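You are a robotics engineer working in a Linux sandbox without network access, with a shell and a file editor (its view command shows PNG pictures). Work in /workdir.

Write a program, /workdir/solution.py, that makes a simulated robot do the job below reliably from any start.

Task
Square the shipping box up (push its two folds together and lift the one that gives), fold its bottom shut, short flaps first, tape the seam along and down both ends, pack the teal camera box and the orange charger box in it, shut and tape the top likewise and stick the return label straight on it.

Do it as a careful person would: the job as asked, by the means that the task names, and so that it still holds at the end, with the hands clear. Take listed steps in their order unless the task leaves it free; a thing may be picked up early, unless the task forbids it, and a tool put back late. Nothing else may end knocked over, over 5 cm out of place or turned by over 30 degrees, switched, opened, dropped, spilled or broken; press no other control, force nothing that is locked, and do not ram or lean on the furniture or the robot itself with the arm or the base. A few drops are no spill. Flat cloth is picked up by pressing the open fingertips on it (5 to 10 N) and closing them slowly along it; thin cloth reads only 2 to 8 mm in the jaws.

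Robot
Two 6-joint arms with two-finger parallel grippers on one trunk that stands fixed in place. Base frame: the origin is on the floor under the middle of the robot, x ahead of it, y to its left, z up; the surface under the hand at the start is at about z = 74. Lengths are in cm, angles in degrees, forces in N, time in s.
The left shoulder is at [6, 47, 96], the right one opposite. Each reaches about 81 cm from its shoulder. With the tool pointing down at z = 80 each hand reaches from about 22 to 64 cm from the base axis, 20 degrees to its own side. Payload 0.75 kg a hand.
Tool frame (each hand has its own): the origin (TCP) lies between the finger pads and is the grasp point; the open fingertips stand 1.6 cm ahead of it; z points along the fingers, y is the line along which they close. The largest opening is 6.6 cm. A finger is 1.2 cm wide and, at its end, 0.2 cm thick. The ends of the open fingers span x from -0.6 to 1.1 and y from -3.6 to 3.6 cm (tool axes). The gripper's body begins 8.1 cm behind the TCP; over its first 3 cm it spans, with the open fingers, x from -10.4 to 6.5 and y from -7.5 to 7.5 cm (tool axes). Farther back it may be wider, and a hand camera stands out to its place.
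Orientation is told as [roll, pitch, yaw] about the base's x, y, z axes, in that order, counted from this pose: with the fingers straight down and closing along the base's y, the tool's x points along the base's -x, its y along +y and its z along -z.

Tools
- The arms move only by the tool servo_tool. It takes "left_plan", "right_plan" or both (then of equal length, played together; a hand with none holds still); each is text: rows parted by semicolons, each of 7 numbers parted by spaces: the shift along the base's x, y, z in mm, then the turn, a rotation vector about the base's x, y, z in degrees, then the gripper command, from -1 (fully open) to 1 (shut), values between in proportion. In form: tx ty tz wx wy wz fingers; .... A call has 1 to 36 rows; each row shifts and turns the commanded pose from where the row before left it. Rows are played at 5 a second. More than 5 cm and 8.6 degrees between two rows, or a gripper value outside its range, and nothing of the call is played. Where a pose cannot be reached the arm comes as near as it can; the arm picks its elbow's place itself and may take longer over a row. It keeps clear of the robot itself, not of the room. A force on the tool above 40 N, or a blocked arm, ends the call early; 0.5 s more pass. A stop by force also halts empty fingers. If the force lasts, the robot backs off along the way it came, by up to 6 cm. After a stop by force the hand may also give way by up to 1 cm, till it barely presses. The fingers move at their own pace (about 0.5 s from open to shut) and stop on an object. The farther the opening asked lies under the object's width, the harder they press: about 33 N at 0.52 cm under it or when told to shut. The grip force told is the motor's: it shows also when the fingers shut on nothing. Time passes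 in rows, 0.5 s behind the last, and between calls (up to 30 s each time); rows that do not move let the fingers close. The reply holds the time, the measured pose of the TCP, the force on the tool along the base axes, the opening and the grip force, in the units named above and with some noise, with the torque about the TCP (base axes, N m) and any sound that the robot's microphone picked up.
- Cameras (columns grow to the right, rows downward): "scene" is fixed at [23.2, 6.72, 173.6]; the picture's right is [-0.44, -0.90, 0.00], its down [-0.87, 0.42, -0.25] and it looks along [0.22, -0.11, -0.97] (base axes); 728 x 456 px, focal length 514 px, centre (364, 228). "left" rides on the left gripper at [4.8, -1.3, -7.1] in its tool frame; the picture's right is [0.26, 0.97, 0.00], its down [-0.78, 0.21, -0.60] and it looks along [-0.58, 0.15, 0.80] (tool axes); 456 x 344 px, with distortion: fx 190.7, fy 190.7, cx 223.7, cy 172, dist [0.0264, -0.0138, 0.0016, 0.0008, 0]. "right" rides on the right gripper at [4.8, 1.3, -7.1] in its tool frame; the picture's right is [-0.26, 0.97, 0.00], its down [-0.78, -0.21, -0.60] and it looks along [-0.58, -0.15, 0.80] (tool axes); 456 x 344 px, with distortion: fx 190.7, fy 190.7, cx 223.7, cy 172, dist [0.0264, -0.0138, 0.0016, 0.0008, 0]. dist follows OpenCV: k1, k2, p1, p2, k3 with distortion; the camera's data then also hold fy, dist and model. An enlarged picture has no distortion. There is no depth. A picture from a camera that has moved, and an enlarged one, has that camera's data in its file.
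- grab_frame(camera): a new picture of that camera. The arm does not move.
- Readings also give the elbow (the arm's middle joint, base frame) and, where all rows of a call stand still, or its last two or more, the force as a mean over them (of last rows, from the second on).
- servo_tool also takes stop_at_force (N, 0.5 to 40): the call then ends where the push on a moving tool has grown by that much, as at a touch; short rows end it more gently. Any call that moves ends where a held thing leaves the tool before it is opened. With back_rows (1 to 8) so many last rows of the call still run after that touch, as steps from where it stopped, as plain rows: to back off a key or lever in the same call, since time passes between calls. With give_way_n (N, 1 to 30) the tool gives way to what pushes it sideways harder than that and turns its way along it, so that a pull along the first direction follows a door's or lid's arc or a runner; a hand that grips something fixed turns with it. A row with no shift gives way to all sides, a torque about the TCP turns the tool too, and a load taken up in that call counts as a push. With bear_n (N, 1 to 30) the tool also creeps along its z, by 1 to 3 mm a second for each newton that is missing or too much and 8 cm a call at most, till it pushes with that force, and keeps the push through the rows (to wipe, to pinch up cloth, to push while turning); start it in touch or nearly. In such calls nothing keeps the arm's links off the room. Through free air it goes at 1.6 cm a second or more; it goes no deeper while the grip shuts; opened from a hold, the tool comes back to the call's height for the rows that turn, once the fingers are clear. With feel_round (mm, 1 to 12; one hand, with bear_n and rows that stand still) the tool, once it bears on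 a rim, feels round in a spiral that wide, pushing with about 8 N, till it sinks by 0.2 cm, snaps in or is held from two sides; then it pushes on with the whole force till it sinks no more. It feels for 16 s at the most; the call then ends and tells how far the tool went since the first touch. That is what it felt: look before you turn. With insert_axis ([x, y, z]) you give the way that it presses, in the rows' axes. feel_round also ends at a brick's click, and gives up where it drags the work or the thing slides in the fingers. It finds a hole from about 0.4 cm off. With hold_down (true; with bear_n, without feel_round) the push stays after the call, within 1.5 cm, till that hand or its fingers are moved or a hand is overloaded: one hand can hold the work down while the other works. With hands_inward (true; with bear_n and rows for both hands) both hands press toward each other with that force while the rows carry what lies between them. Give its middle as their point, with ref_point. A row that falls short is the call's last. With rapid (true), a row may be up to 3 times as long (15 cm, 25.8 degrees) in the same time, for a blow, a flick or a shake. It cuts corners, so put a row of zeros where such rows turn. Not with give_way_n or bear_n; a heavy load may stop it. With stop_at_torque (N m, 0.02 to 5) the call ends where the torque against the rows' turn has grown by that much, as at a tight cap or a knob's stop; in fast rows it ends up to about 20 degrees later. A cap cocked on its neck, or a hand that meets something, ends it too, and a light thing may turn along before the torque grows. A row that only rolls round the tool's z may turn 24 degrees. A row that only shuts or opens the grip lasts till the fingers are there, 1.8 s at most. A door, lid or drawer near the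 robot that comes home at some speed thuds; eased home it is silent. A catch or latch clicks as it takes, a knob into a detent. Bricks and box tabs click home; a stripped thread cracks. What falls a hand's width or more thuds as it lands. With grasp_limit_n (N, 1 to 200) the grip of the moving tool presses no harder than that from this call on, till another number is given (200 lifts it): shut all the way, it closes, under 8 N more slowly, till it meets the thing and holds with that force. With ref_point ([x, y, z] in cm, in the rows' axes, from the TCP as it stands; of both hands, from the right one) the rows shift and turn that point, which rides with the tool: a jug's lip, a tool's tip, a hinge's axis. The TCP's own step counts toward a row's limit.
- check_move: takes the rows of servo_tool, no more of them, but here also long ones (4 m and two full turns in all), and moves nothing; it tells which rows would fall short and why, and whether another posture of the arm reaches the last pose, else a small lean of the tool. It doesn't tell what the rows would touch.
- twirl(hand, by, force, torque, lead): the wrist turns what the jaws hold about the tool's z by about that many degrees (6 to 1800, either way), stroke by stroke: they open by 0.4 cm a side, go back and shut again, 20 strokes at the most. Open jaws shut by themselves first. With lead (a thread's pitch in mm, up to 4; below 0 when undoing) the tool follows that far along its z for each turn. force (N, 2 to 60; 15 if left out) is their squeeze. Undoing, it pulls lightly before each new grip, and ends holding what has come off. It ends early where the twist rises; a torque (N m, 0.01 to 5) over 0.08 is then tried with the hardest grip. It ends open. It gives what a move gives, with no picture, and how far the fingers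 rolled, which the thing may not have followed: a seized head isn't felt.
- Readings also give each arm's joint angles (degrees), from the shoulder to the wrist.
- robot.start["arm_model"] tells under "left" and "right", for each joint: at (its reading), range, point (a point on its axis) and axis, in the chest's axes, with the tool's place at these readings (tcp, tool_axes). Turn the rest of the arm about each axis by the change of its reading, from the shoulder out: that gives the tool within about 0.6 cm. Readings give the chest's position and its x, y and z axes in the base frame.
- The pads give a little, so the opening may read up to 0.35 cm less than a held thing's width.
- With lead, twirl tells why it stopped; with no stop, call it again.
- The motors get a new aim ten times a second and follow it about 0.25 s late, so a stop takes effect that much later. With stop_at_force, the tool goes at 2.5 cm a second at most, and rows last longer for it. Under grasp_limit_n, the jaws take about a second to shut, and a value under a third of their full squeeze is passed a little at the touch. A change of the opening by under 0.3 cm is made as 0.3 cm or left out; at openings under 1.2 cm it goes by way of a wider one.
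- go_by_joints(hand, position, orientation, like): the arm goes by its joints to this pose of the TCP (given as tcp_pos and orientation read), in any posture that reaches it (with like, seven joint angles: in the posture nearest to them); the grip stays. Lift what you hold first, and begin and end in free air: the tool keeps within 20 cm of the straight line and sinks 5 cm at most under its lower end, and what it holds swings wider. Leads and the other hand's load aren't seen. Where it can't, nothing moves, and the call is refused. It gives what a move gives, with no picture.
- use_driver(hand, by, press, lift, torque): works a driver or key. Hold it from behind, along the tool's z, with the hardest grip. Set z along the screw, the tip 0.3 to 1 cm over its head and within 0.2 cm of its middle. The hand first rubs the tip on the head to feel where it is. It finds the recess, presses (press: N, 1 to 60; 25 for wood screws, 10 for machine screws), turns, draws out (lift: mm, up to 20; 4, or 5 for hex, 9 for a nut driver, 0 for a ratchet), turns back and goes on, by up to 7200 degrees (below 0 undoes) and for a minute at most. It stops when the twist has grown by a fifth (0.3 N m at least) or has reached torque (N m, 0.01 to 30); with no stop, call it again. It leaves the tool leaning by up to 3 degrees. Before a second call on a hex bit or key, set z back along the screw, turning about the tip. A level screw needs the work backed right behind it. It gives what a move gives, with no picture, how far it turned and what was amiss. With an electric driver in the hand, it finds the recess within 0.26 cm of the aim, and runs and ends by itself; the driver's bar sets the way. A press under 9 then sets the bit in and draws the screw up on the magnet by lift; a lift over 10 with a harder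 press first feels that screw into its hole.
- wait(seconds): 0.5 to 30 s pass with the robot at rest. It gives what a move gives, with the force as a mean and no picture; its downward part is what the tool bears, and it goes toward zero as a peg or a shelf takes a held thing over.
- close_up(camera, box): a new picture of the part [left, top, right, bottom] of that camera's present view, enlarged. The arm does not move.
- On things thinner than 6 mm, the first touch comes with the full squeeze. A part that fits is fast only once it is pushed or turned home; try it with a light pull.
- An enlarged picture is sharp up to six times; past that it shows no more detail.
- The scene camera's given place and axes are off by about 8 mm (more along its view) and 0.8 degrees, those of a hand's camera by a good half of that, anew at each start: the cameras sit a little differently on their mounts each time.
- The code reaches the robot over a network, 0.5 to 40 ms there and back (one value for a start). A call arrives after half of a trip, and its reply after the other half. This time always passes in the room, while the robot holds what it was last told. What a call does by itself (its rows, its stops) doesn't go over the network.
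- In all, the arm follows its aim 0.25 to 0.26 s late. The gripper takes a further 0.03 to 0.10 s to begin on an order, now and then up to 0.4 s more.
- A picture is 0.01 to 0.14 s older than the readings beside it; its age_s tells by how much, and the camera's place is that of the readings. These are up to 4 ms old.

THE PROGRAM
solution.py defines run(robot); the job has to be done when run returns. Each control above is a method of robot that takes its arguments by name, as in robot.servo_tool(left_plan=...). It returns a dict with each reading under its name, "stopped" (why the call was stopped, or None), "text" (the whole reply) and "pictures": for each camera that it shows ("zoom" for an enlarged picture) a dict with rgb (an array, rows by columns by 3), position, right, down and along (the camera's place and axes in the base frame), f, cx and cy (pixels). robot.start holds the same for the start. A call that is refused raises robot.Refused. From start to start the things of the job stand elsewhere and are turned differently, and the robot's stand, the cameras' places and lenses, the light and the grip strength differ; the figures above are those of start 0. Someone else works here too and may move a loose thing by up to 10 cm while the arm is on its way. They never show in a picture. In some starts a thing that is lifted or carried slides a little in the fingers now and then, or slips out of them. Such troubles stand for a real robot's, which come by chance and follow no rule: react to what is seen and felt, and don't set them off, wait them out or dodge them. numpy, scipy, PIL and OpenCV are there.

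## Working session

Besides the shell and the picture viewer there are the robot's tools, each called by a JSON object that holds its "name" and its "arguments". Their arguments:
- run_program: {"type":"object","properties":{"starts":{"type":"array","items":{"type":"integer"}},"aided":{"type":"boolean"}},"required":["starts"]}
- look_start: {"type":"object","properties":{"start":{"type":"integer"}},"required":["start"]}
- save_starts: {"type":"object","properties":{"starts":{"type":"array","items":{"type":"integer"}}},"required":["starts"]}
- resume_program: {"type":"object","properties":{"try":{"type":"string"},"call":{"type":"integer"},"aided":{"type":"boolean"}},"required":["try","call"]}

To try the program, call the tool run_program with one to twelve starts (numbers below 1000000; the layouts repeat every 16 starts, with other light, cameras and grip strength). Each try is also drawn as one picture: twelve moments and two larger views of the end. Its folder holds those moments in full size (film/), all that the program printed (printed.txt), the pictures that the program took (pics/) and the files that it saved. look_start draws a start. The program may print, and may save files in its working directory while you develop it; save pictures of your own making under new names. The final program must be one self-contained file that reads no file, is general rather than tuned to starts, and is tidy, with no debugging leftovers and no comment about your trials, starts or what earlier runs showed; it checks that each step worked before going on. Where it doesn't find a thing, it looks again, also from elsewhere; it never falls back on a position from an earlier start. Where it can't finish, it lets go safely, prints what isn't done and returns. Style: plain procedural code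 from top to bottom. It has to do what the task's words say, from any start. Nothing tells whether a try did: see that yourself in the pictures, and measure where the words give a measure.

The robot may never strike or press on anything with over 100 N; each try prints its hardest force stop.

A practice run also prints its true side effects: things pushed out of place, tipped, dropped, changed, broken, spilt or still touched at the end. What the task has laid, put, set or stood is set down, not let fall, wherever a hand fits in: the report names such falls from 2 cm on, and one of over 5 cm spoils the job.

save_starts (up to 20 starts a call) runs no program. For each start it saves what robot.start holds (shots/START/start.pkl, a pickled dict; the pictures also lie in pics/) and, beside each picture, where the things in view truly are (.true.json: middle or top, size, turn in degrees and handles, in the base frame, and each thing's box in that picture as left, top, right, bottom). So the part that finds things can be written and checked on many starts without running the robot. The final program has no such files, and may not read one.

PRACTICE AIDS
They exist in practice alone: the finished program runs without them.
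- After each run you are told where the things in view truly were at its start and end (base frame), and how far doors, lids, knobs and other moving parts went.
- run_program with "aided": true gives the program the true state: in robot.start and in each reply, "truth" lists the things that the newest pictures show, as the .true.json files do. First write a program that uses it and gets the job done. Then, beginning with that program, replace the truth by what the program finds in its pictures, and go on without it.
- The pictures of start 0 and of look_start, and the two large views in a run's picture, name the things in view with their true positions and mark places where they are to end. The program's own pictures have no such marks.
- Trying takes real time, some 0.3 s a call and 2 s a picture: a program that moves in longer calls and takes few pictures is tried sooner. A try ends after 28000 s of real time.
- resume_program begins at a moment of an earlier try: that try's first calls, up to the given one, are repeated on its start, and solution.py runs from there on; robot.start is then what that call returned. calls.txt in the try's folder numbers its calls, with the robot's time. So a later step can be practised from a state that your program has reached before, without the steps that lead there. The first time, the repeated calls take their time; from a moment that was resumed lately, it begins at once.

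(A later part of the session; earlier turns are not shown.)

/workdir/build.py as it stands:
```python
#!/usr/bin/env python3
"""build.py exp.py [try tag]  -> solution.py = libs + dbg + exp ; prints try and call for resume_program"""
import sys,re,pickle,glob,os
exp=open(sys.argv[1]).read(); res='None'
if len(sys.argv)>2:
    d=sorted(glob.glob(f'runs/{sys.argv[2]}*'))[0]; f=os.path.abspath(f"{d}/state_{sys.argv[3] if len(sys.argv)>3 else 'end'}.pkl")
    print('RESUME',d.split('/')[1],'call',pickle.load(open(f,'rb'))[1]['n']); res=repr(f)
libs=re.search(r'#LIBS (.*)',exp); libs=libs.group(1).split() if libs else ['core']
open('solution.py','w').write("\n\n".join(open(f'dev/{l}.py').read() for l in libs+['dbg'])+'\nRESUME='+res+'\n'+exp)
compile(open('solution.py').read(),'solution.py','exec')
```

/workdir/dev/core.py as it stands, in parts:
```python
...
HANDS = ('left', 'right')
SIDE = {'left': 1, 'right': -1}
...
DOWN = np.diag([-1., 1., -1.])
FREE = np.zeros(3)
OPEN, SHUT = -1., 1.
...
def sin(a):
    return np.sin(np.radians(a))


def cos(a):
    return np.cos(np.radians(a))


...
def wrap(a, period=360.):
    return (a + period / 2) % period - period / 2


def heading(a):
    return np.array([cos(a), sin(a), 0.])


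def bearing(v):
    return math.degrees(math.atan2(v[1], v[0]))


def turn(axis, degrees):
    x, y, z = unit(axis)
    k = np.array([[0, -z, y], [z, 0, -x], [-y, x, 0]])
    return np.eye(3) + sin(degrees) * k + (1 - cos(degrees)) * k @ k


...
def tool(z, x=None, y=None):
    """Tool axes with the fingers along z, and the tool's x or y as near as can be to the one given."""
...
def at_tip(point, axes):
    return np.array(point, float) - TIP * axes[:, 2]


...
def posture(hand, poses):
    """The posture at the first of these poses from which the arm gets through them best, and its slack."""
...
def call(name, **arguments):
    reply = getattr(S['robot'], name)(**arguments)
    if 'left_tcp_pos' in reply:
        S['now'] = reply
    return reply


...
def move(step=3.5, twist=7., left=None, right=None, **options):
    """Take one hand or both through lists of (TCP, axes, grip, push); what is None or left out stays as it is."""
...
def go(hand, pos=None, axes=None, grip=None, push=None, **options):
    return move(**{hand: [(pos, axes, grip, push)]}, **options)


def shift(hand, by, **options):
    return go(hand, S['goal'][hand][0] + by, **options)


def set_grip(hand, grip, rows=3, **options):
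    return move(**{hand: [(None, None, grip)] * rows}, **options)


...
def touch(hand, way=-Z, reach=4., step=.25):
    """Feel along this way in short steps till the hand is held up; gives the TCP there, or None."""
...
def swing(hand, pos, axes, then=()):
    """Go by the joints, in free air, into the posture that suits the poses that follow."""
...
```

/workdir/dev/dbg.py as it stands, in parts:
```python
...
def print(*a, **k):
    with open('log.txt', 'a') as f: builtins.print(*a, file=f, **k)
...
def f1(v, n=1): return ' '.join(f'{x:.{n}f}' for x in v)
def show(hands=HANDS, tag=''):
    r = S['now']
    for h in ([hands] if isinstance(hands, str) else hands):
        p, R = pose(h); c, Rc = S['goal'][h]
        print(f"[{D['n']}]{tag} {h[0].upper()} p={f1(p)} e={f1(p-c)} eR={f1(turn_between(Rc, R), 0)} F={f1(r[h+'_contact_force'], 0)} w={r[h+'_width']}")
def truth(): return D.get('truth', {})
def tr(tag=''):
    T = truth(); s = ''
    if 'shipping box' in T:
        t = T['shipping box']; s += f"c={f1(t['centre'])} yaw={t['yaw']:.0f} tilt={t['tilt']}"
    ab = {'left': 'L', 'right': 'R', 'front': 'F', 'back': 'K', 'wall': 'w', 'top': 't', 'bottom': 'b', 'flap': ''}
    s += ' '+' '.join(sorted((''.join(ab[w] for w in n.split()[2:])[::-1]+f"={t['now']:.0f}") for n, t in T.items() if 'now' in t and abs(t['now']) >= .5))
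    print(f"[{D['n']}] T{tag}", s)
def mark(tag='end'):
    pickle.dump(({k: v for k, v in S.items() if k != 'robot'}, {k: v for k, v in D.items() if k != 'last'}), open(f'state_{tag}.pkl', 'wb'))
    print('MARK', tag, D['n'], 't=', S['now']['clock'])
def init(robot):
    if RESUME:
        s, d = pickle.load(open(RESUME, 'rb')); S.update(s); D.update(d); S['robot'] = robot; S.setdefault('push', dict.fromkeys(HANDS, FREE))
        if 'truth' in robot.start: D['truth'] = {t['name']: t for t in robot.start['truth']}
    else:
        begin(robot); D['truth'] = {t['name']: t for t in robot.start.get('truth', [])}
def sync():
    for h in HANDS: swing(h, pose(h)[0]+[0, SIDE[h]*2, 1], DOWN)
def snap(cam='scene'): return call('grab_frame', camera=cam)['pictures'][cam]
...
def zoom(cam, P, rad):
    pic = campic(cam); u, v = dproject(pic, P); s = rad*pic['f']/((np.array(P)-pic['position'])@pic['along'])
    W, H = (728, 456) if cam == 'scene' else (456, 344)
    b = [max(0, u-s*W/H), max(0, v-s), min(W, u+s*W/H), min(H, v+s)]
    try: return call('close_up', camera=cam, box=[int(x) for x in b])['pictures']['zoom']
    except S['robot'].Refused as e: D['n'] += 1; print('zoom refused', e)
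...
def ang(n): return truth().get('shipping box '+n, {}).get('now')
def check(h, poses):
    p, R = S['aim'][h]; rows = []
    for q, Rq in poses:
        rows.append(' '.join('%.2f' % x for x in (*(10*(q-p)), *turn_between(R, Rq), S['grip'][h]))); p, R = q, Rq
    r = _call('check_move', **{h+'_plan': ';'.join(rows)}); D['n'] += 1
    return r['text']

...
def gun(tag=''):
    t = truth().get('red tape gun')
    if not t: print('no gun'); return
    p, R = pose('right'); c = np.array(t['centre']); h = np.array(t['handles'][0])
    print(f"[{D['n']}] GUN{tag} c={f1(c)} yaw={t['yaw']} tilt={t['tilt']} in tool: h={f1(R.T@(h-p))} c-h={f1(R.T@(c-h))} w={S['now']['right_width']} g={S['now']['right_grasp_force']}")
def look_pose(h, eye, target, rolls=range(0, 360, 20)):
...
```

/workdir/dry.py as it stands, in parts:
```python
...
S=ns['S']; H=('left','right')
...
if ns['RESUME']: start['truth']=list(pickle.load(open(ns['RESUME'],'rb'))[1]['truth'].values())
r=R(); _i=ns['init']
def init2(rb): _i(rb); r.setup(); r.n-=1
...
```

```bash
cd /workdir && for r in 005 006 007 008 009 010 011; do d=$(ls -d runs/$r* | head -1); echo "=== $d"; tac $d/solution.py | sed '/^def run/q' | tac | cut -c1-170 | grep -v -e '^def run' -e 'init(robot)' | head -12; done; tail -30 runs/008_start10/printed.txt | cut -c1-160
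```

```text
=== runs/005_start10
    c=np.array([36.6,-3.7,74]); yaw=-82; u=-np.array([cd(yaw),sd(yaw),0]); v=np.cross(u,Z)
    RL=frame(-u*sd(45)-Z*cd(45),x=-v); RR=frame(u*sd(20)-Z*cd(20),x=-v)
    L=c+u*11.2; Rr=c-u*27.2
    path(left=[(tip(L+u*1.5+Z*8,RL),RL,1)],right=[(tip(Rr-u*1.5+Z*8,RR),RR,1)])
    for z in (3,1.5,1,0.5,0,-.5):
        path(left=[(tip(L+u*1.5+Z*z,RL),RL,1)],right=[(tip(Rr-u*1.5+Z*z,RR),RR,1)],step=.5)
    zoom('scene',L,8); zoom('scene',Rr,8)
    for k in (0.5,0,-.5):
        path(left=[(tip(L+u*max(k,0)+Z*-.2,RL),RL,1)],right=[(tip(Rr-u*k+Z*-.2,RR),RR,1)],step=.3); tr()
    for a in (8,16,30,45,60,75,90):
        P=c-u*11+(-u*cd(a)+Z*sd(a))*15.6+u*.3-Z*.6
        go('right',tip(P,RR),step=.5); tr()
=== runs/006_start10
    c=np.array([36.6,-3.7,74]); yaw=-82; u=-np.array([cd(yaw),sd(yaw),0]); v=np.cross(u,Z)
    RL=frame(-u*sd(45)-Z*cd(45),x=-v); RR=frame(u*sd(20)-Z*cd(20),x=-v)
    L=c+u*11.2; Rr=c-u*27.2
    path(left=[(tip(L+u*1+Z*8,RL),RL,1)],right=[(tip(Rr-u*1.5+Z*8,RR),RR,1)])
    path(left=[(tip(L+u*0+Z*-.5,RL),RL,1)],right=[(tip(Rr-u*1.5-Z*.5,RR),RR,1)],step=1)
    for k in (0,1,1.5,2,2.5):
        path(right=[(tip(Rr+u*k+Z*-.1,RR),RR,1)],step=.3); tr()
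    for a in (4,8,16,30,45,60,75,90):
        P=c-u*11+(-u*cd(a)+Z*sd(a))*16+u*max(1.,2.5-a/15)-Z*.2
        go('right',tip(P,RR),step=.5); tr()
        if a in (16,45,90): zoom('scene',c-u*8+Z*5,22)
    mark()
=== runs/007_start10
    c=np.array([36.6,-3.7,74]); yaw=-82
    for tl,trr in ((15,15),(0,0),(0,30),(30,0)):
        print('tilts',tl,trr)
        u=-np.array([cd(yaw),sd(yaw),0]); v=np.cross(u,Z)
        RL=frame(-u*sd(tl)-Z*cd(tl),x=-v); RR=frame(u*sd(trr)-Z*cd(trr),x=-v)
        L=c+u*11.2; Rr=c-u*27.2
        path(left=[(tip(L+u*1+Z*5,RL),RL,1)],right=[(tip(Rr-u*1.5+Z*5,RR),RR,1)],quiet=True)
        path(left=[(tip(L+u*0.5+Z*-1,RL),RL,1)],right=[(tip(Rr-u*1.5-Z*.5,RR),RR,1)],step=1)
        for k in (0.5,2,3.5):
            r=path(left=[(tip(L-u*k*.8+Z*-1,RL),RL,1)],right=[(tip(Rr+u*(k+.5)+Z*-.2,RR),RR,1)],step=.3); tr()
            if r['stopped'] or wall()>5: break
        for k in range(3):
=== runs/008_start10
    for i in range(30):
        T={}
        for h,s in SIDE.items():
            while True:
                p=np.array([rng.uniform(26,44),s*rng.uniform(12,40),rng.uniform(96,112)])
                R=rpy(-s*rng.uniform(-10,60),rng.uniform(-30,20),rng.uniform(-60,60))
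                q=ik(h,p,R)
                if q is not None and (q>LO+8).all() and (q<HI-8).all() and q[4]>15 and abs(q[3])<110: break
            T[h]=[(p,R,1)]
        path(**T,quiet=True)
        for k in range(3):
            path(**{h:[(G['cmd'][h][0]+rng.normal(0,[.3,1,1][k],3),)] for h in SIDE},step=.5,quiet=True)
=== runs/009_start10
    c=np.array([36.6,-3.7,74]); yaw=-82
    for tl,trr in ((15,15),(0,0),(0,22),(30,0)):
        print('tilts',tl,trr)
        u=-np.array([cd(yaw),sd(yaw),0]); v=np.cross(u,Z)
        RL=frame(-u*sd(tl)-Z*cd(tl),x=-v); RR=frame(u*sd(trr)-Z*cd(trr),x=-v)
        L=c+u*11.2; Rr=c-u*27.2
        path(left=[(tip(L+u*1+Z*5,RL),RL,1)],right=[(tip(Rr-u*1.5+Z*5,RR),RR,1)],quiet=True)
        path(left=[(tip(L+u*0.8+Z*-.8,RL),RL,1)],right=[(tip(Rr-u*1.5-Z*1,RR),RR,1)],step=1)
        path(left=[(meas('left')[0]+Z*.2,)],right=[(meas('right')[0]+Z*.3,)],step=1)
        for k in (3,3,2):
            r=rel('right',u*k,step=.6); show('',['left']); tr()
            if r['stopped'] or wall()>5: break
=== runs/010_start10
    c=np.array([36.6,-3.7,74]); yaw=-82
    u=-np.array([cd(yaw),sd(yaw),0]); v=np.cross(u,Z)
    L=c+u*11; Rr=c-u*27
    go('right',[30,-35,100])
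    R=frame(v*sd(25)-Z*cd(25),x=-v)
    go('left',tip(L-v*11+Z*8,R),R,-1); go('left',tip(L-v*11+Z*2,R),R,-1); snap('left'); zoom('left',L-v*5,2.5); zoom('left',L-v*13,3)
    rel('left',Z*10)
    R=frame(-u*sd(10)-Z*cd(10),x=u)
    go('left',tip(L-v*5+u*3+Z*8,R),R,-1); go('left',tip(L-v*5+u*3+Z*1.5,R),R,-1); snap('left'); zoom('left',L-v*5,2.5)
    rel('left',Z*15); go('left',[30,30,100],rpy(0,0,0))
    R=frame(v*sd(15)-Z*cd(15),x=-v)
    go('right',tip(Rr-v*11+Z*8,R),R,-1); go('right',tip(Rr-v*11+Z*2.5,R),R,-1); zoom('right',Rr-v*5+Z,2.5); zoom('right',Rr-v*13+Z,3)
=== runs/011_start10
    c=np.array([36.6,-3.7,74]); yaw=-82
    for tl,trr in ((15,15),(0,0),(30,15)):
        print('tilts',tl,trr)
        u=-np.array([cd(yaw),sd(yaw),0]); v=np.cross(u,Z)
        RL=frame(-u*sd(tl)-Z*cd(tl),x=-v); RR=frame(u*sd(trr)-Z*cd(trr),x=-v)
        L=c+u*11.2; Rr=c-u*27.2
        path(left=[(tip(L+u*1+Z*5,RL),RL,1)],right=[(tip(Rr-u*1.5+Z*5,RR),RR,1)],quiet=True)
        path(left=[(tip(L+u*0.8+Z*-.8,RL),RL,1)],right=[(tip(Rr-u*1.5-Z*1,RR),RR,1)],step=1,quiet=True)
        path(left=[(meas('left')[0]+Z*.2,)],right=[(meas('right')[0]+Z*.1,)],step=1,quiet=True)
        r=rel('right',u*4,step=.6); show('',['left']); tr()
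        for k in range(2):
            r=path(left=[(None,)]*15,right=[(None,)]*15,hands_inward=True,bear_n=30); tr()
```

```bash
cd /workdir && cat dev/t_top.py; cat > dev/t_lay.py <<'E'
import json,pickle,cv2,numpy as np,glob
ims=[]
for s in range(16):
    st=pickle.load(open(f'/workdir/shots/{s}/start.pkl','rb')); p=st['pictures']['scene']
    T={}
    for f in glob.glob(f'/workdir/shots/{s}/pics/*.true.json'):
        d=json.load(open(f)); d=d if isinstance(d,list) else d['things']; T.update({t['name']:t for t in d})
    k=2.4; ys,xs=np.meshgrid(np.arange(62,-80,-1/k),np.arange(90,14,-1/k))
    d=np.stack([xs,ys,74+0*xs],-1)-p['position']; z=d@p['along']
    im=cv2.remap(p['rgb'][...,::-1].copy(),(d@p['right']/z*p['f']+p['cx']).astype('f4'),(d@p['down']/z*p['f']+p['cy']).astype('f4'),cv2.INTER_LINEAR)
    px=lambda x,y:(int((62-y)*k),int((90-x)*k))
    for x in (30,50,70): cv2.line(im,px(x,62),px(x,-80),(255,255,255),1)
    for y in (-40,0,40): cv2.line(im,px(90,y),px(14,y),(255,255,255),1)
    o=f'{s:2d}'
    for n in ('teal camera box','orange charger box','label feeder','red tape gun'):
        if n in T:
            t=T[n]; a=np.radians(t['yaw']); e=np.array([[np.cos(a),np.sin(a)],[-np.sin(a),np.cos(a)]]); c=np.array(t['centre'][:2])
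            P=[px(*(c+e[0]*i*t['size'][0]/2+e[1]*j*t['size'][1]/2)) for i,j in((1,1),(1,-1),(-1,-1),(-1,1))]
            cv2.polylines(im,[np.array(P)],True,(0,255,0),1); o+=f" {n[:3]}({c[0]:.0f},{c[1]:.0f},{t['yaw']:.0f})"
    print(o)
    cv2.putText(im,str(s),(3,14),0,.5,(0,255,255),2); ims.append(im)
cv2.imwrite('/workdir/pics/m.png',np.vstack([np.hstack(ims[i:i+4]) for i in range(0,16,4)]))
E
python3 dev/t_lay.py
```

```text
import pickle,numpy as np,cv2,sys
def top(pic,z=74,k=2.2,xr=(10,95),yr=(-85,55)):
    xs=np.arange(xr[1],xr[0],-1/k); ys=np.arange(yr[1],yr[0],-1/k)
    P=np.stack([*np.meshgrid(xs,ys,indexing='ij'),np.full((len(xs),len(ys)),z)],-1)-np.array(pic['position'])
    w=P@np.array(pic['along'])
    im=cv2.remap(pic['rgb'][...,::-1].copy(),(P@np.array(pic['right'])/w*pic['f']+pic['cx']).astype('f4'),(P@np.array(pic['down'])/w*pic['f']+pic['cy']).astype('f4'),cv2.INTER_LINEAR)
    for x in range(20,95,20): cv2.line(im,(0,int((xr[1]-x)*k)),(im.shape[1],int((xr[1]-x)*k)),(255,255,0),1)
    for y in range(-80,55,20): cv2.line(im,(int((yr[1]-y)*k),0),(int((yr[1]-y)*k),im.shape[0]),(255,255,0) if y else (0,0,255),1)
    return im
ims=[]
for s in range(16):
    st=pickle.load(open(f'shots/{s}/start.pkl','rb')); im=top(st['pictures']['scene']); cv2.putText(im,str(s),(3,18),0,.6,(0,255,255),2); ims.append(im)
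cv2.imwrite('pics/m.png',np.vstack([np.hstack(ims[i:i+4]) for i in range(0,16,4)]))
 0 tea(43,11,-116) ora(32,23,161) lab(56,18,-90)
 1 tea(52,8,-76) ora(41,11,138) lab(68,12,-85) red(53,-53,11)
 2 tea(41,14,98) ora(32,10,99) lab(54,14,-114)
 3 tea(47,27,-158) ora(33,25,14) lab(64,30,-112)
 4 tea(44,23,-25) ora(36,12,94) lab(61,17,-87)
 5 tea(48,23,136) ora(35,19,-146) lab(65,22,-84)
 6 tea(42,23,-7) ora(34,12,100) lab(60,18,-100) red(44,-51,-3)
 7 tea(47,19,-142) ora(34,9,-115) red(49,-53,5)
 8 tea(40,8,-90) ora(32,2,-109) lab(56,8,-90) red(44,-60,10)
 9 tea(40,18,-85) ora(29,12,62) lab(53,14,-116)
10 tea(42,31,-112) ora(33,28,-89) lab(60,26,-110) red(44,-44,10)
11 tea(48,19,-63) ora(33,12,81) lab(62,12,-90)
12 tea(47,18,-53) ora(36,14,-79) lab(65,21,-83)
13 tea(46,14,179) ora(34,20,-175) lab(64,14,-89)
14 tea(46,24,-75) ora(36,27,3) lab(59,24,-89)
15 tea(41,11,-122) ora(31,20,-86) lab(54,20,-84) red(45,-49,29)
```

View /workdir/pics/m.png

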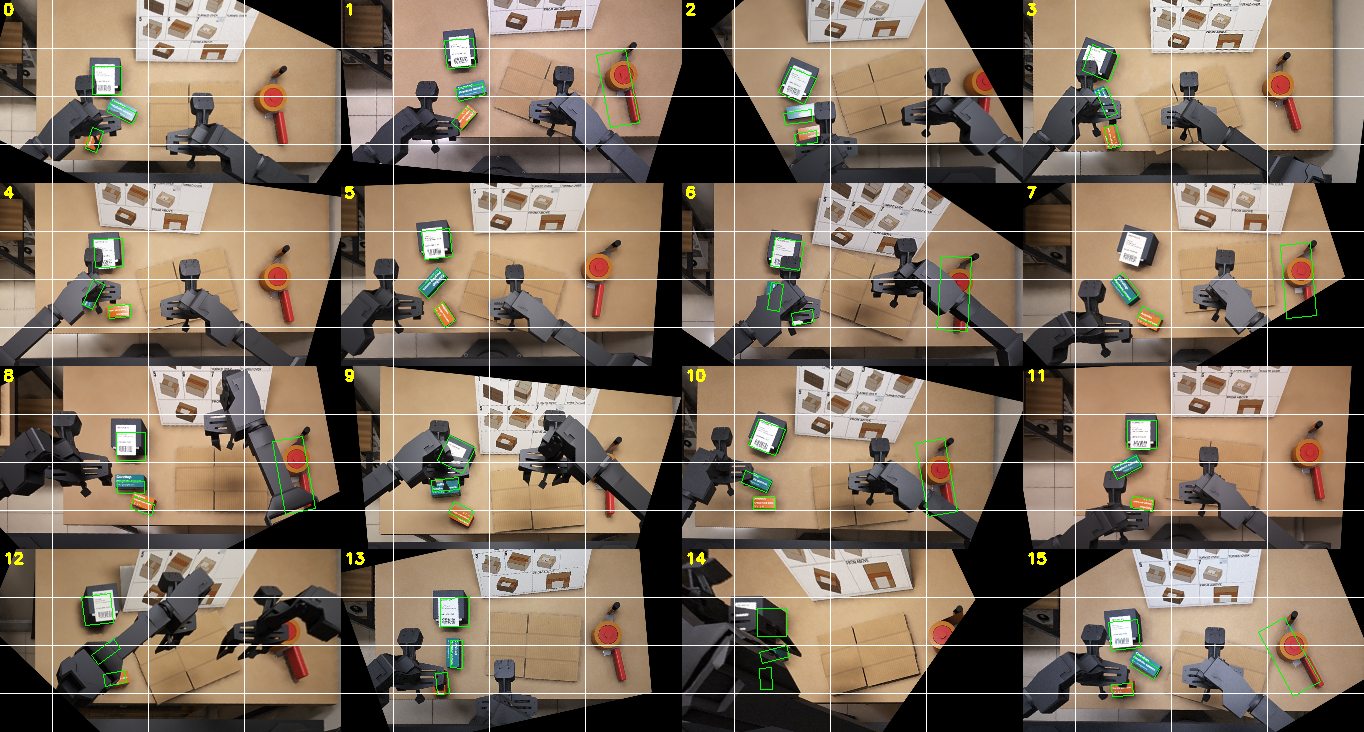

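```bash
cd /workdir && cat > dev/e18.py <<'E'
def exp(robot):
    init(robot); sync()
    for y in (-16,-28):
        for slope,rot,yaw in ((35,0,0),(35,20,0),(35,0,15),(35,20,15),(45,30,0),(45,45,0),(45,30,15),(55,45,0),(55,0,0)):
            v=heading(yaw); u=np.cross(Z,v)
            R=tool(v*cos(slope)-Z*sin(slope),x=-u); n=R[:,1]*np.sign(R[2,1]); R=turn(n,rot)@R
            at=lambda P: at_tip(P,R)+3.3*n
            s=check('right',[(at([44,y,88]),R)]+[(at([44-k,y,74.2]),R) for k in range(0,26)])
            m=re.search(r'row (\d+): ([^;]*)',s)
            print(y,slope,rot,yaw,f1(R[:,2],2),(46-int(m.group(1)),m.group(2)[:60]) if m else s[:60])
    g=np.array([49.7,-45.2,76.9]); a=heading(17); b=np.cross(Z,a)
    R=tool(-Z,x=-a); G=g-a*8.3-b*1.7
    go('right',G+Z*8,R,OPEN); go('right',G-Z*.2,step=1.5)
    set_grip('right',SHUT,6,grasp_limit_n=8)
    shift('right',Z*30+a*8,step=1); call('wait',seconds=2)
    set_grip('right',SHUT,6,grasp_limit_n=200); gun()
    R=tool(-Z,y=X); go('right',np.array([36,-14,112.]),R,step=2.5,twist=5); mark('held')
    P=np.array([33,-14,89.])
    p,RL=look_pose('left',P+Y*22,P); swing('left',p+Z*4,RL); go('left',p); zoom('left',P,9); gun()
    go('right',np.array([30,-14,112.]),tool(-Z,y=-X),twist=5); zoom('left',P,9); zoom('left',P-Z*2,4); gun()
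E
python3 build.py dev/e18.py && python3 dry.py 3
```

```text
-16 35 0 0 0.82 0.00 -0.57 
-16 35 20 0 0.77 0.34 -0.54 
-16 35 0 15 0.79 0.21 -0.57 
-16 35 20 15 0.66 0.53 -0.54 
-16 45 30 0 0.61 0.50 -0.61 
-16 45 45 0 0.50 0.71 -0.50 
-16 45 30 15 0.46 0.64 -0.61 
-16 55 45 0 0.41 0.71 -0.58 
-16 55 0 0 0.57 0.00 -0.82 
-28 35 0 0 0.82 0.00 -0.57 
-28 35 20 0 0.77 0.34 -0.54 
-28 35 0 15 0.79 0.21 -0.57 
-28 35 20 15 0.66 0.53 -0.54 
-28 45 30 0 0.61 0.50 -0.61 
-28 45 45 0 0.50 0.71 -0.50 
-28 45 30 15 0.46 0.64 -0.61 
-28 55 45 0 0.41 0.71 -0.58 
-28 55 0 0 0.57 0.00 -0.82 
no gun
MARK held 27 t= 26.199999999999957
no gun
  !![31] right LIMIT (7, array([ 49.,  17.,  53.,   0., 108., 179.]))
no gun

dry t= 37
```

```bash
cd /workdir && sed -i "s/go('right',np.array(\[30,-14,112.\]),tool(-Z,y=-X),twist=5);/go('right',np.array([33,-14,112.]),tool(-Z,y=Y),twist=5); go('right',np.array([30,-14,112.]),tool(-Z,y=-X),twist=5);/" dev/e18.py && python3 build.py dev/e18.py && python3 dry.py 3 | tail -5
```

```text
MARK held 27 t= 26.199999999999957
no gun
no gun

dry t= 37
```

{"name": "run_program", "arguments": {"starts": [3], "aided": true}}

```text
start 3: the program ran to its end; ended at 41 s after 34 calls; force stops 0; side effects: tape gun is still touched; picture: runs/036_start3/film.png
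truly, at the start (base frame, cm): shipping box middle [41.5, 0.0, 74.2], turned -70.0 degrees; teal camera box middle [47.2, 26.9, 76.1], turned -158.0 degrees; shipping box inside top [37.3, -1.5, 82.3], turned -70.0 degrees; orange charger box middle [33.0, 24.6, 75.7], turned 14.0 degrees; return label middle [61.4, 30.5, 81.5], turned -112.0 degrees; shipping box left bottom flap middle [32.3, -0.1, 74.8], turned to 0.0 degrees (shut 90.0, open 0.0); shipping box front bottom flap middle [32.9, -3.1, 74.2], turned to 0.0 degrees (shut 90.0, open 0.0); shipping box left wall middle [40.5, 2.8, 74.8], turned to 2.0 degrees (shut 90.0, open 0.0); shipping box back bottom flap middle [38.3, -18.2, 75.1], turned to 0.0 degrees (shut 90.0, open 0.0); shipping box back wall middle [46.9, -15.1, 75.1], turned to 178.0 degrees (shut 90.0, open 0.0); shipping box left top flap middle [48.7, 5.8, 74.8], turned to 0.0 degrees (shut 90.0, open 0.0); shipping box front top flap middle [50.1, 3.0, 74.2], turned to 0.0 degrees (shut 90.0, open 0.0); shipping box back top flap middle [55.5, -12.0, 75.1], turned to 0.0 degrees (shut 90.0, open 0.0); label feeder middle [63.8, 29.5, 77.7], turned -112.0 degrees
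truly, at the end (base frame, cm): shipping box middle [41.5, 0.0, 74.2], turned -70.0 degrees; teal camera box middle [47.2, 26.9, 76.1], turned -158.0 degrees; shipping box inside top [37.3, -1.5, 82.3], turned -70.0 degrees; orange charger box middle [33.0, 24.6, 75.7], turned 14.0 degrees; return label middle [61.4, 30.5, 81.5], turned -112.0 degrees; shipping box left bottom flap middle [32.3, -0.1, 74.8], turned to 0.0 degrees (shut 90.0, open 0.0); red tape gun middle [29.6, -14.2, 100.0], turned -68.0 degrees; shipping box front bottom flap middle [32.9, -3.1, 74.2], turned to 0.0 degrees (shut 90.0, open 0.0); shipping box left wall middle [40.5, 2.8, 74.8], turned to 2.0 degrees (shut 90.0, open 0.0); shipping box left top flap middle [48.7, 5.8, 74.8], turned to 0.0 degrees (shut 90.0, open 0.0); shipping box back bottom flap middle [38.3, -18.2, 75.1], turned to 0.0 degrees (shut 90.0, open 0.0); shipping box front top flap middle [50.1, 3.0, 74.2], turned to 0.0 degrees (shut 90.0, open 0.0); shipping box back wall middle [46.9, -15.1, 75.1], turned to 178.0 degrees (shut 90.0, open 0.0); shipping box back top flap middle [55.5, -12.0, 75.1], turned to 0.0 degrees (shut 90.0, open 0.0)
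truly, parts that move: shipping box left bottom flap turns from 90 (shut) to 0 (open) degrees: 0 at the start, 0 to 0 on the way, 0 at the end; shipping box front bottom flap turns from 90 (shut) to 0 (open) degrees: 0 at the start, 0 to 0 on the way, 0 at the end; shipping box left wall turns from 90 (shut) to 0 (open) degrees: 2 at the start, 2 to 2 on the way, 2 at the end; shipping box back bottom flap turns from 90 (shut) to 0 (open) degrees: 0 at the start, 0 to 0 on the way, 0 at the end; shipping box back wall turns from 90 (shut) to 0 (open) degrees: 178 at the start, 178 to 178 on the way, 178 at the end; shipping box left top flap turns from 90 (shut) to 0 (open) degrees: 0 at the start, 0 to 0 on the way, 0 at the end; shipping box front top flap turns from 90 (shut) to 0 (open) degrees: 0 at the start, 0 to 0 on the way, 0 at the end; shipping box back top flap turns from 90 (shut) to 0 (open) degrees: 0 at the start, 0 to 0 on the way, 0 at the end
```

```bash
cd /workdir && ./l 036 110 | head -24; ./m 036 3 1.3
```

```text
== 036_start3
-16 35 0 0 0.82 0.00 -0.57 (31, "the arm would meet the robot's body")
-16 35 20 0 0.77 0.34 -0.54 (31, "the arm would meet the robot's body")
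-16 35 0 15 0.79 0.21 -0.57 (30, "the arm would meet the robot's body")
-16 35 20 15 0.66 0.53 -0.54 (44, 'joint 4 at its end (1 is at the shoulder)')
-16 45 30 0 0.61 0.50 -0.61 (45, "the arm can't take that pose from this posture")
-16 45 45 0 0.50 0.71 -0.50 (45, "the arm can't take that pose from this posture")
-16 45 30 15 0.46 0.64 -0.61 (44, 'joint 6 at its end (1 is at the shoulder)')
-16 55 45 0 0.41 0.71 -0.58 (44, 'joint 6 at its end (1 is at the shoulder)')
-16 55 0 0 0.57 0.00 -0.82 (27, "the arm would meet the robot's body")
-28 35 0 0 0.82 0.00 -0.57 (31, "the arm would meet the robot's body")
-28 35 20 0 0.77 0.34 -0.54 (31, "the arm would meet the robot's body")
-28 35 0 15 0.79 0.21 -0.57 (30, "the arm would meet the robot's body")
-28 35 20 15 0.66 0.53 -0.54 (45, "the arm can't take that pose from this posture")
-28 45 30 0 0.61 0.50 -0.61 (45, "the arm can't take that pose from this posture")
-28 45 45 0 0.50 0.71 -0.50 (45, 'joint 6 at its end (1 is at the shoulder)')
-28 45 30 15 0.46 0.64 -0.61 (45, 'joint 6 at its end (1 is at the shoulder)')
-28 55 45 0 0.41 0.71 -0.58 (44, 'joint 6 at its end (1 is at the shoulder)')
-28 55 0 0 0.57 0.00 -0.82 (27, "the arm would meet the robot's body")
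[26] GUN c=49.8 -46.2 95.2 yaw=-124.0 tilt=97 in tool: h=-1.2 -0.3 1.9 c-h=1.0 0.8 9.4 w=2.17 g=29.8
MARK held 27 t= 28.1
[30] GUN c=38.6 -15.3 100.6 yaw=-3.0 tilt=90 in tool: h=-1.5 0.5 1.9 c-h=0.0 2.3 9.2 w=2.17 g=29.7
[34] GUN c=29.6 -14.2 100.0 yaw=-68.0 tilt=99 in tool: h=-1.0 -0.8 2.0 c-h=1.4 1.0 9.3 w=2.17 g=29.5
```

View /workdir/pics/m.png

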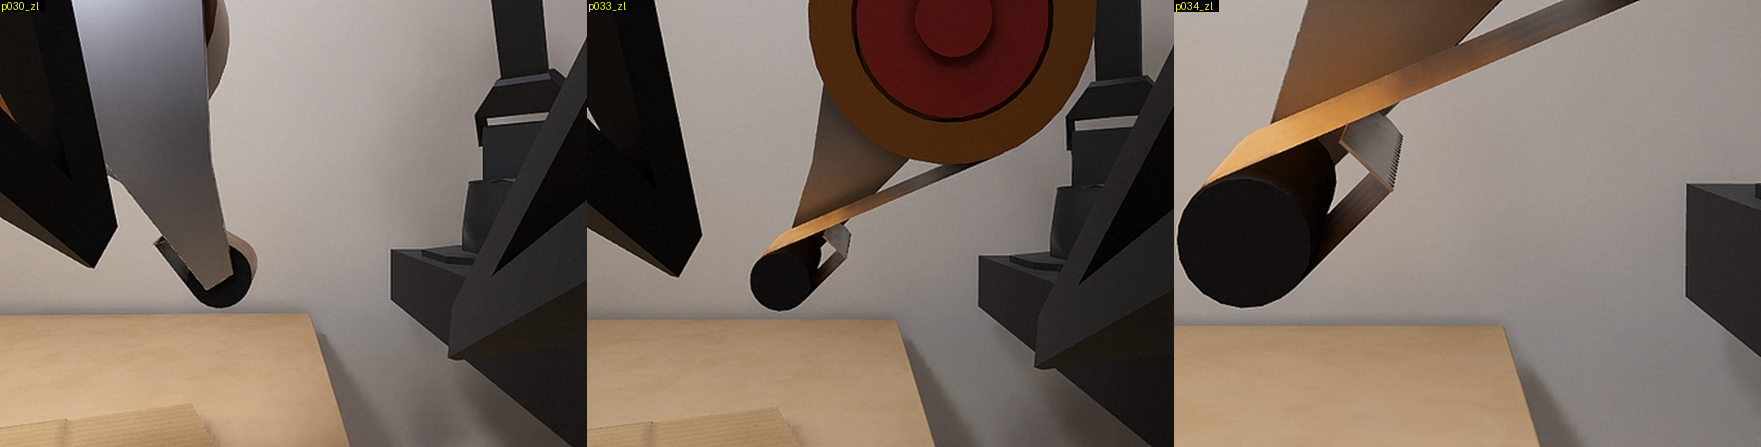

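```bash
cd /workdir
cat > dev/stub.py <<'E'
TABLE = 74.
def see_lying():
    snap(); tr(); t = truth()['shipping box']; u = -heading(t['yaw'])
    return np.array([*t['centre'][:2], TABLE]), u, np.cross(u, Z)
def see_wall():
    return ang('left wall')
def see_standing():
    snap(); tr(); T = truth(); t = T['shipping box']; u = -heading(t['yaw'])
    u = u*np.sign(u[1]); mid = (np.array(t['centre'])+T['shipping box back wall']['centre'])/2
    return np.array([*mid[:2], TABLE]), u, np.cross(u, Z)
E
cat > dev/steps.py <<'E'
def lean(toward, degrees):
    """The way the fingers point when they lean by so much from straight down toward this level direction."""
    return toward * sin(degrees) - Z * cos(degrees)


def either_roll(hand, tips, z, **side):
    """Of the two ways to roll the tool about z, the one that suits these fingertip places better."""
    axes = tool(z, **side)
    return max((axes, axes @ np.diag([-1, -1, 1])),
               key=lambda a: min(posture(hand, [(at_tip(t, a), a) for t in tips])[1], 15) - 20 * a[2, 0])


def drag_flat(c, u, v, to, to_u):
    spot = c - 9 * u
    end = to - 9 * to_u
    spin = turn(Z, wrap(bearing(to_u) - bearing(u)))
    axes = either_roll('right', [spot, end], lean(v, 15), y=u)
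    swing('right', at_tip(spot + 12 * Z, axes), axes, [(at_tip(spot, axes), axes), (at_tip(end, spin @ axes), spin @ axes)])
    go('right', at_tip(spot + 2.5 * Z, axes), grip=OPEN, step=2)
    height = touch('right')[2]
    go('right', push=-10 * Z)
    goal = at_tip(end, spin @ axes)
    go('right', np.append(goal[:2], height), spin @ axes, step=1.2, twist=3)
    go('right', push=FREE)
    shift('right', 10 * Z)


def bend_back_flap(c, u, v, tilt=55):
    pin = c - u
    pinning = either_roll('left', [pin], lean(-u, 45), y=v)
    edge, hinge = c - 17 * u - 13.1 * v, c - 17 * u - 5.1 * v + .9 * Z
    axes = tool(lean(v, tilt), x=-u)
    lower = axes[:, 1] * np.sign(-axes[2, 1])
    at = lambda point: at_tip(point, axes) - 3.3 * lower
    way = [(at(edge - 8 * u + 15 * Z), axes), (at(edge), axes), (at(edge + 12 * v + 6 * Z), axes)]
    swing('right', *way[0], way[1:])
    swing('left', at_tip(pin + 18 * Z + 8 * u, pinning), pinning, [(at_tip(pin, pinning), pinning)])
    move(left=[(at_tip(pin + 6 * Z, pinning), None, OPEN)], right=[(at(edge - 1.2 * v + 8 * Z), None, OPEN)])
    move(left=[(at_tip(pin + 2 * Z, pinning),)], right=[(at(edge - 1.2 * v + 1.5 * Z),)], step=1.5)
    touch('left')
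    go('left', push=-20 * Z)
    down = touch('right')
    off = Z * (down - at(edge))[2]
    move(right=[(down + .7 * Z,), (down + .2 * Z,), (down + .2 * Z + 2.5 * v,)], step=.4)
    move(right=[(down + .9 * Z + 2.5 * v,), (down + Z + 3.7 * v,)], step=.3)
    arc = lambda a: at(hinge + 6 * (Z * sin(a) - v * cos(a))) + off
    move(right=[(arc(a),) for a in range(10, 141, 10)], step=1.1)
    call('wait', seconds=3)
    move(right=[(arc(a),) for a in range(140, 39, -20)], step=2)


def crack_walls(c, u, v):
    axes = tool(lean(v, 45), x=-u)
    pin = c - 15 * u - 6.5 * v
    move(right=[(at_tip(pin - 4 * v + 4 * Z, axes), axes), (None, None, SHUT), (None,), (at_tip(pin + 1.4 * Z, axes),)], step=1.5)
    go('left', push=FREE)
    shift('left', 10 * Z)
    touch('right')
    go('right', push=-20 * Z)
    hold, fold = c - 7.5 * u - 6.5 * v + 6.5 * Z, c - 27 * u - 5.5 * v + .4 * Z
    pinch = either_roll('left', [hold], lean(-u, 45), y=v)
    move(left=[(hold - 8 * pinch[:, 2], pinch), (hold,)], step=2)
    set_grip('left', SHUT, 4)
    hold = hold + v
    lifted = lambda a: (fold + turn(v, a) @ (hold - fold), turn(v, -.4 * a) @ pinch)
    move(left=[lifted(a) for a in (0, 5, 10, 20, 30, 40, 45)], step=1.2)
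    snap(); tr()
    go('right', push=FREE)
    move(right=[(S['goal']['right'][0] + Z,), (S['goal']['right'][0] - 4 * v + 5 * Z,)], step=2)
    move(left=[lifted(a) for a in (30, 20, 12)], step=1.5)
    set_grip('left', OPEN)
    move(left=[(S['goal']['left'][0] - 9 * S['goal']['left'][1][:, 2],)], right=[(S['goal']['right'][0] + 12 * Z - 8 * u,)])


def push_folds(c, u, v, opened):
    fold, knee = c + 11.2 * u, c - 11 * u + .35 * Z
    stop = either_roll('left', [fold], lean(-u, 40), y=v)

    def nest(a):
        tilt = max(55 - max(a - 40, 0) * .48 if a < 90 else 0, math.degrees(math.asin(.515 * sin(a))))
        axes = tool(lean(u, tilt), x=side)
        lower = -u * cos(tilt) - Z * sin(tilt)
        tip = knee + 12.6 * (Z * sin(a) - u * cos(a)) - .5 * (u * sin(a) + Z * cos(a))
        return at_tip(tip, axes) - 3.3 * lower, axes
    side = v
    slack_one = posture('right', [nest(a) for a in range(5, 170, 20)])[1]
    side = -v
    if slack_one > posture('right', [nest(a) for a in range(5, 170, 20)])[1]:
        side = v
    start, axes = nest(4)
    start = start - 4.5 * u
    swing('right', start + 12 * Z - 2 * u, axes, [nest(a) for a in range(5, 170, 20)])
    move(left=[(at_tip(fold + 1.5 * u + 8 * Z, stop), stop), (at_tip(fold + 1.5 * u + 1.5 * Z, stop),)],
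         right=[(start + 5 * Z, None, OPEN), (start + .7 * Z,)], step=2)
    down = touch('left')
    go('left', down + .2 * Z - 1.3 * u, step=.7)
    for part in ((8, 12, 20, 30), (40, 50, 60), (70, 80, 90, 98)):
        move(right=[nest(a) for a in part], step=1.2); show(); snap(); tr()
    go('right', push=-8 * Z); show()
    move(left=[(S['goal']['left'][0] + 10 * u + 4 * Z,), (S['goal']['left'][0] + 22 * u + 14 * Z,)]); snap(); tr(); mark('upright')
    for part in ((105, 115, 125), (135, 145), (155, 165)):
        move(right=[(*nest(a), None, -5 * Z if a < 130 else FREE) for a in part], step=1.2); show('right'); snap(); tr()
    move(right=[nest(a) for a in range(155, 70, -10)], step=2); snap(); tr()
    shift('right', 8 * Z - 8 * u)


def roll_box(middle, u, angle, to, first, tilts, lift):
    """Hold the box between both hands by its end walls, roll it about u and set it down with its middle at to."""
    v = np.cross(u, Z)

    def holding(hand, part, out=0., up=0.):
        roll = first + angle * part
        tilt = tilts[0] + (tilts[1] - tilts[0]) * part
        above = Z * cos(roll) + v * sin(roll)
        axes = tool(-SIDE[hand] * u * cos(tilt) - above * sin(tilt), x=-above)
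        return at_tip(middle + (to - middle) * part + SIDE[hand] * u * (11.4 + out) + up * Z, axes), axes
    parts = np.linspace(0, 1, 7)
    ups = [lift * min(1, 2.5 * sin(180 * part) + .4) for part in parts]
    for hand in HANDS:
        swing(hand, *holding(hand, 0, 6, 8), [holding(hand, part, 0, up) for part, up in zip(parts, ups)])
    move(**{hand: [(*holding(hand, 0, 4), OPEN), holding(hand, 0, 1)] for hand in HANDS}, step=2)
    move(**{hand: [(*holding(hand, 0), None, -10 * SIDE[hand] * u)] for hand in HANDS}, step=.4); show(); snap(); tr()
    move(**{hand: [holding(hand, part, 0, up) for part, up in zip(parts, ups)] for hand in HANDS}, step=1.5, twist=5); show(); snap(); tr()
    move(**{hand: [holding(hand, 1)] for hand in HANDS}, step=.6); show(); snap(); tr()
    move(**{hand: [(None, None, None, FREE), holding(hand, 1, 1.5), holding(hand, 1, 7, 6)] for hand in HANDS}, step=1.5)
E
cat > dev/e19.py <<'E'
#LIBS core stub steps
def exp(robot):
    init(robot); sync()
    go('left',np.array([34,24,102.]),DOWN)
    c,u,v=see_lying()
    drag_flat(c,u,v,np.array([43,-7,74.]),-heading(-84)); c,u,v=see_lying(); mark('placed')
    bend_back_flap(c,u,v,55 if VAR==0 else 38); c,u,v=see_lying(); mark('bent')
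    crack_walls(c,u,v); c,u,v=see_lying(); mark('cracked')
    push_folds(c,u,v,see_wall()); c,u,v=see_lying(); mark('square')
    roll_box(c+Z*8.1,u,90,np.array([38,-8,87.1]),-45,(40,40),4); see_standing(); mark('stood')
E
python3 - <<'E'
import re
s=open('/workdir/build.py').read()
print('ok')
E
sed -i "s/^r=R(); _i=ns\['init'\]/if 'see_lying' in ns:\n    ns['see_lying']=lambda:(np.array([43,-7,74.]),-ns['heading'](-84),np.cross(-ns['heading'](-84),ns['Z'])); ns['see_standing']=lambda:(np.array([38,-8,74.]),ns['Y'],ns['X'])\nr=R(); _i=ns['init']/" dry.py
python3 build.py dev/e19.py && python3 dry.py 3
```

```text
ok
MARK placed 10 t= 13.099999999999994
  !![16] left table 74.3
MARK bent 22 t= 36.79999999999999
  !![30] left LIMIT (11, None)
  !![34] left LIMIT (0, None)
MARK cracked 36 t= 58.90000000000021
MARK upright 49 t= 75.70000000000036
MARK square 58 t= 86.20000000000047
MARK stood 68 t= 101.3000000000006

dry t= 101
```

```bash
cd /workdir && sed -i 's/for a in (0, 5, 10, 20, 30, 40, 45)/for a in (0, 5, 10, 20, 28)/; s/for a in (30, 20, 12)/for a in (18, 9)/; s/lean(-u, 45), y=v)\n    move/XX/; s/turn(v, -.4 \* a) @ pinch/turn(v, -.7 * a) @ pinch/' dev/steps.py && python3 build.py dev/e19.py && python3 dry.py 3
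```

```text
MARK placed 10 t= 13.099999999999994
  !![16] left table 74.3
MARK bent 22 t= 36.79999999999999
  !![33] right other arm 3.9
MARK cracked 36 t= 57.30000000000019
MARK upright 49 t= 73.90000000000033
MARK square 58 t= 84.40000000000045
MARK stood 68 t= 99.50000000000057

dry t= 100
```

```bash
cd /workdir && sed -i "s/pinning = either_roll('left', \[pin\], lean(-u, 45), y=v)/pinning = either_roll('left', [pin], lean(-u, 40), y=v)/" dev/steps.py && python3 build.py dev/e19.py && python3 dry.py 3 | grep '!!'
```

```text
  !![33] right other arm 3.9
```

{"name": "run_program", "arguments": {"starts": [3,19], "aided": true}}

```text
start 3: the program ran to its end; ended at 104 s after 93 calls; force stops 1, the hardest at 61 N; side effects: tape gun is still touched; picture: runs/037_start3/film.png
truly, at the start (base frame, cm): shipping box middle [41.5, 0.0, 74.2], turned -70.0 degrees; teal camera box middle [47.2, 26.9, 76.1], turned -158.0 degrees; shipping box inside top [37.3, -1.5, 82.3], turned -70.0 degrees; orange charger box middle [33.0, 24.6, 75.7], turned 14.0 degrees; return label middle [61.4, 30.5, 81.5], turned -112.0 degrees; shipping box left bottom flap middle [32.3, -0.1, 74.8], turned to 0.0 degrees (shut 90.0, open 0.0); shipping box front bottom flap middle [32.9, -3.1, 74.2], turned to 0.0 degrees (shut 90.0, open 0.0); shipping box left wall middle [40.5, 2.8, 74.8], turned to 2.0 degrees (shut 90.0, open 0.0); shipping box back bottom flap middle [38.3, -18.2, 75.1], turned to 0.0 degrees (shut 90.0, open 0.0); shipping box back wall middle [46.9, -15.1, 75.1], turned to 178.0 degrees (shut 90.0, open 0.0); shipping box left top flap middle [48.7, 5.8, 74.8], turned to 0.0 degrees (shut 90.0, open 0.0); shipping box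 front top flap middle [50.1, 3.0, 74.2], turned to 0.0 degrees (shut 90.0, open 0.0); shipping box back top flap middle [55.5, -12.0, 75.1], turned to 0.0 degrees (shut 90.0, open 0.0); label feeder middle [63.8, 29.5, 77.7], turned -112.0 degrees
truly, at the end (base frame, cm): shipping box middle [41.7, -6.0, 74.2], turned -65.0 degrees; teal camera box middle [47.2, 26.9, 76.1], turned -158.0 degrees; shipping box inside top [37.6, -7.9, 82.3], turned -65.0 degrees; orange charger box middle [33.0, 24.6, 75.7], turned 14.0 degrees; return label middle [61.4, 30.5, 81.5], turned -112.0 degrees; shipping box left wall middle [40.4, -3.3, 74.8], turned to 2.0 degrees (shut 90.0, open 0.0); shipping box right wall middle [49.8, -23.2, 74.5], turned to 2.0 degrees (shut 90.0, open 0.0); shipping box back wall middle [48.5, -20.4, 75.1], turned to 178.0 degrees (shut 90.0, open 0.0); shipping box left top flap middle [48.3, 0.5, 74.8], turned to 0.0 degrees (shut 90.0, open 0.0); shipping box back bottom flap middle [42.9, -23.1, 79.0], turned to -72.9 degrees (shut 90.0, open 0.0); shipping box right bottom flap middle [41.9, -26.9, 74.5], turned to 0.2 degrees (shut 90.0, open 0.0); shipping box right top flap middle [57.7, -19.4, 74.5], turned to 0.0 degrees (shut 90.0, open 0.0); shipping box left bottom flap middle [32.5, -7.0, 74.8], turned to -0.1 degrees (shut 90.0, open 0.0); shipping box front top flap middle [49.9, -2.1, 74.2], turned to 0.1 degrees (shut 90.0, open 0.0); red tape gun middle [49.9, -44.6, 77.9], turned 14.0 degrees; shipping box back top flap middle [56.8, -16.5, 75.1], turned to 0.0 degrees (shut 90.0, open 0.0)
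truly, parts that move: shipping box left bottom flap turns from 90 (shut) to 0 (open) degrees: 0 at the start, -0.1 to 0 on the way, -0.1 at the end; shipping box front bottom flap turns from 90 (shut) to 0 (open) degrees: 0 at the start, 0 to 0.3 on the way, 0.3 at the end; shipping box left wall turns from 90 (shut) to 0 (open) degrees: 2 at the start, 2 to 2 on the way, 2 at the end; shipping box back bottom flap turns from 90 (shut) to 0 (open) degrees: 0 at the start, -129.7 to 0 on the way, -72.9 at the end; shipping box back wall turns from 90 (shut) to 0 (open) degrees: 178 at the start, 178 to 178 on the way, 178 at the end; shipping box left top flap turns from 90 (shut) to 0 (open) degrees: 0 at the start, 0 to 0 on the way, 0 at the end; shipping box front top flap turns from 90 (shut) to 0 (open) degrees: 0 at the start, 0 to 0.1 on the way, 0.1 at the end; shipping box back top flap turns from 90 (shut) to 0 (open) degrees: 0 at the start, 0 to 0 on the way, 0 at the end

start 19: the program ran to its end; ended at 77 s after 63 calls; force stops 0; side effects: parcel left is still touched; parcel back bottom is still touched; picture: runs/037_start19/film.png
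truly, at the start (base frame, cm): shipping box middle [41.5, 0.0, 74.2], turned -70.0 degrees; teal camera box middle [47.2, 26.9, 76.1], turned -158.0 degrees; shipping box inside top [37.3, -1.5, 82.3], turned -70.0 degrees; orange charger box middle [33.0, 24.6, 75.7], turned 14.0 degrees; return label middle [61.4, 30.5, 81.5], turned -112.0 degrees; shipping box left bottom flap middle [32.3, -0.1, 74.8], turned to 0.0 degrees (shut 90.0, open 0.0); label feeder middle [63.8, 29.5, 77.7], turned -112.0 degrees; shipping box front bottom flap middle [32.9, -3.1, 74.2], turned to 0.0 degrees (shut 90.0, open 0.0); shipping box left wall middle [40.5, 2.8, 74.8], turned to 2.0 degrees (shut 90.0, open 0.0); shipping box left top flap middle [48.7, 5.8, 74.8], turned to 0.0 degrees (shut 90.0, open 0.0); shipping box back bottom flap middle [38.3, -18.2, 75.1], turned to 0.0 degrees (shut 90.0, open 0.0); shipping box front top flap middle [50.1, 3.0, 74.2], turned to 0.0 degrees (shut 90.0, open 0.0); shipping box back wall middle [46.9, -15.1, 75.1], turned to 178.0 degrees (shut 90.0, open 0.0); shipping box back top flap middle [55.5, -12.0, 75.1], turned to 0.0 degrees (shut 90.0, open 0.0)
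truly, at the end (base frame, cm): shipping box middle [43.2, -16.7, 86.3], turned -59.0 degrees; teal camera box middle [47.2, 26.9, 76.1], turned -158.0 degrees; shipping box inside top [39.1, -18.1, 94.5], turned -59.0 degrees; orange charger box middle [33.0, 24.6, 75.7], turned 14.0 degrees; return label middle [61.4, 30.5, 81.5], turned -112.0 degrees; shipping box back bottom flap middle [44.3, -33.4, 94.7], turned to -44.8 degrees (shut 90.0, open 0.0); shipping box left wall middle [41.5, -13.7, 87.9], turned to 11.4 degrees (shut 90.0, open 0.0); shipping box right bottom flap middle [45.4, -37.0, 90.3], turned to 0.6 degrees (shut 90.0, open 0.0); shipping box left bottom flap middle [34.0, -18.2, 88.2], turned to -0.2 degrees (shut 90.0, open 0.0); shipping box back wall middle [51.2, -29.6, 91.6], turned to 168.6 degrees (shut 90.0, open 0.0); shipping box left top flap middle [49.0, -9.2, 87.6], turned to 0.0 degrees (shut 90.0, open 0.0); shipping box front bottom flap middle [35.4, -21.4, 86.6], turned to 0.6 degrees (shut 90.0, open 0.0); shipping box right wall middle [52.9, -32.5, 90.0], turned to 11.4 degrees (shut 90.0, open 0.0); shipping box front top flap middle [51.0, -11.9, 86.0], turned to 0.1 degrees (shut 90.0, open 0.0); shipping box back top flap middle [59.0, -24.9, 91.3], turned to -0.4 degrees (shut 90.0, open 0.0); red tape gun middle [49.7, -45.2, 76.9], turned 17.0 degrees
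truly, parts that move: shipping box left bottom flap turns from 90 (shut) to 0 (open) degrees: 0 at the start, -0.3 to 0 on the way, -0.2 at the end; shipping box front bottom flap turns from 90 (shut) to 0 (open) degrees: 0 at the start, 0 to 0.6 on the way, 0.6 at the end; shipping box left wall turns from 90 (shut) to 0 (open) degrees: 2 at the start, 2 to 11.4 on the way, 11.4 at the end; shipping box left top flap turns from 90 (shut) to 0 (open) degrees: 0 at the start, 0 to 0 on the way, 0 at the end; shipping box back bottom flap turns from 90 (shut) to 0 (open) degrees: 0 at the start, -116.5 to 0 on the way, -44.8 at the end; shipping box front top flap turns from 90 (shut) to 0 (open) degrees: 0 at the start, 0 to 0.1 on the way, 0.1 at the end; shipping box back wall turns from 90 (shut) to 0 (open) degrees: 178 at the start, 168.6 to 178 on the way, 168.6 at the end; shipping box back top flap turns from 90 (shut) to 0 (open) degrees: 0 at the start, -0.4 to 0 on the way, -0.4 at the end
```

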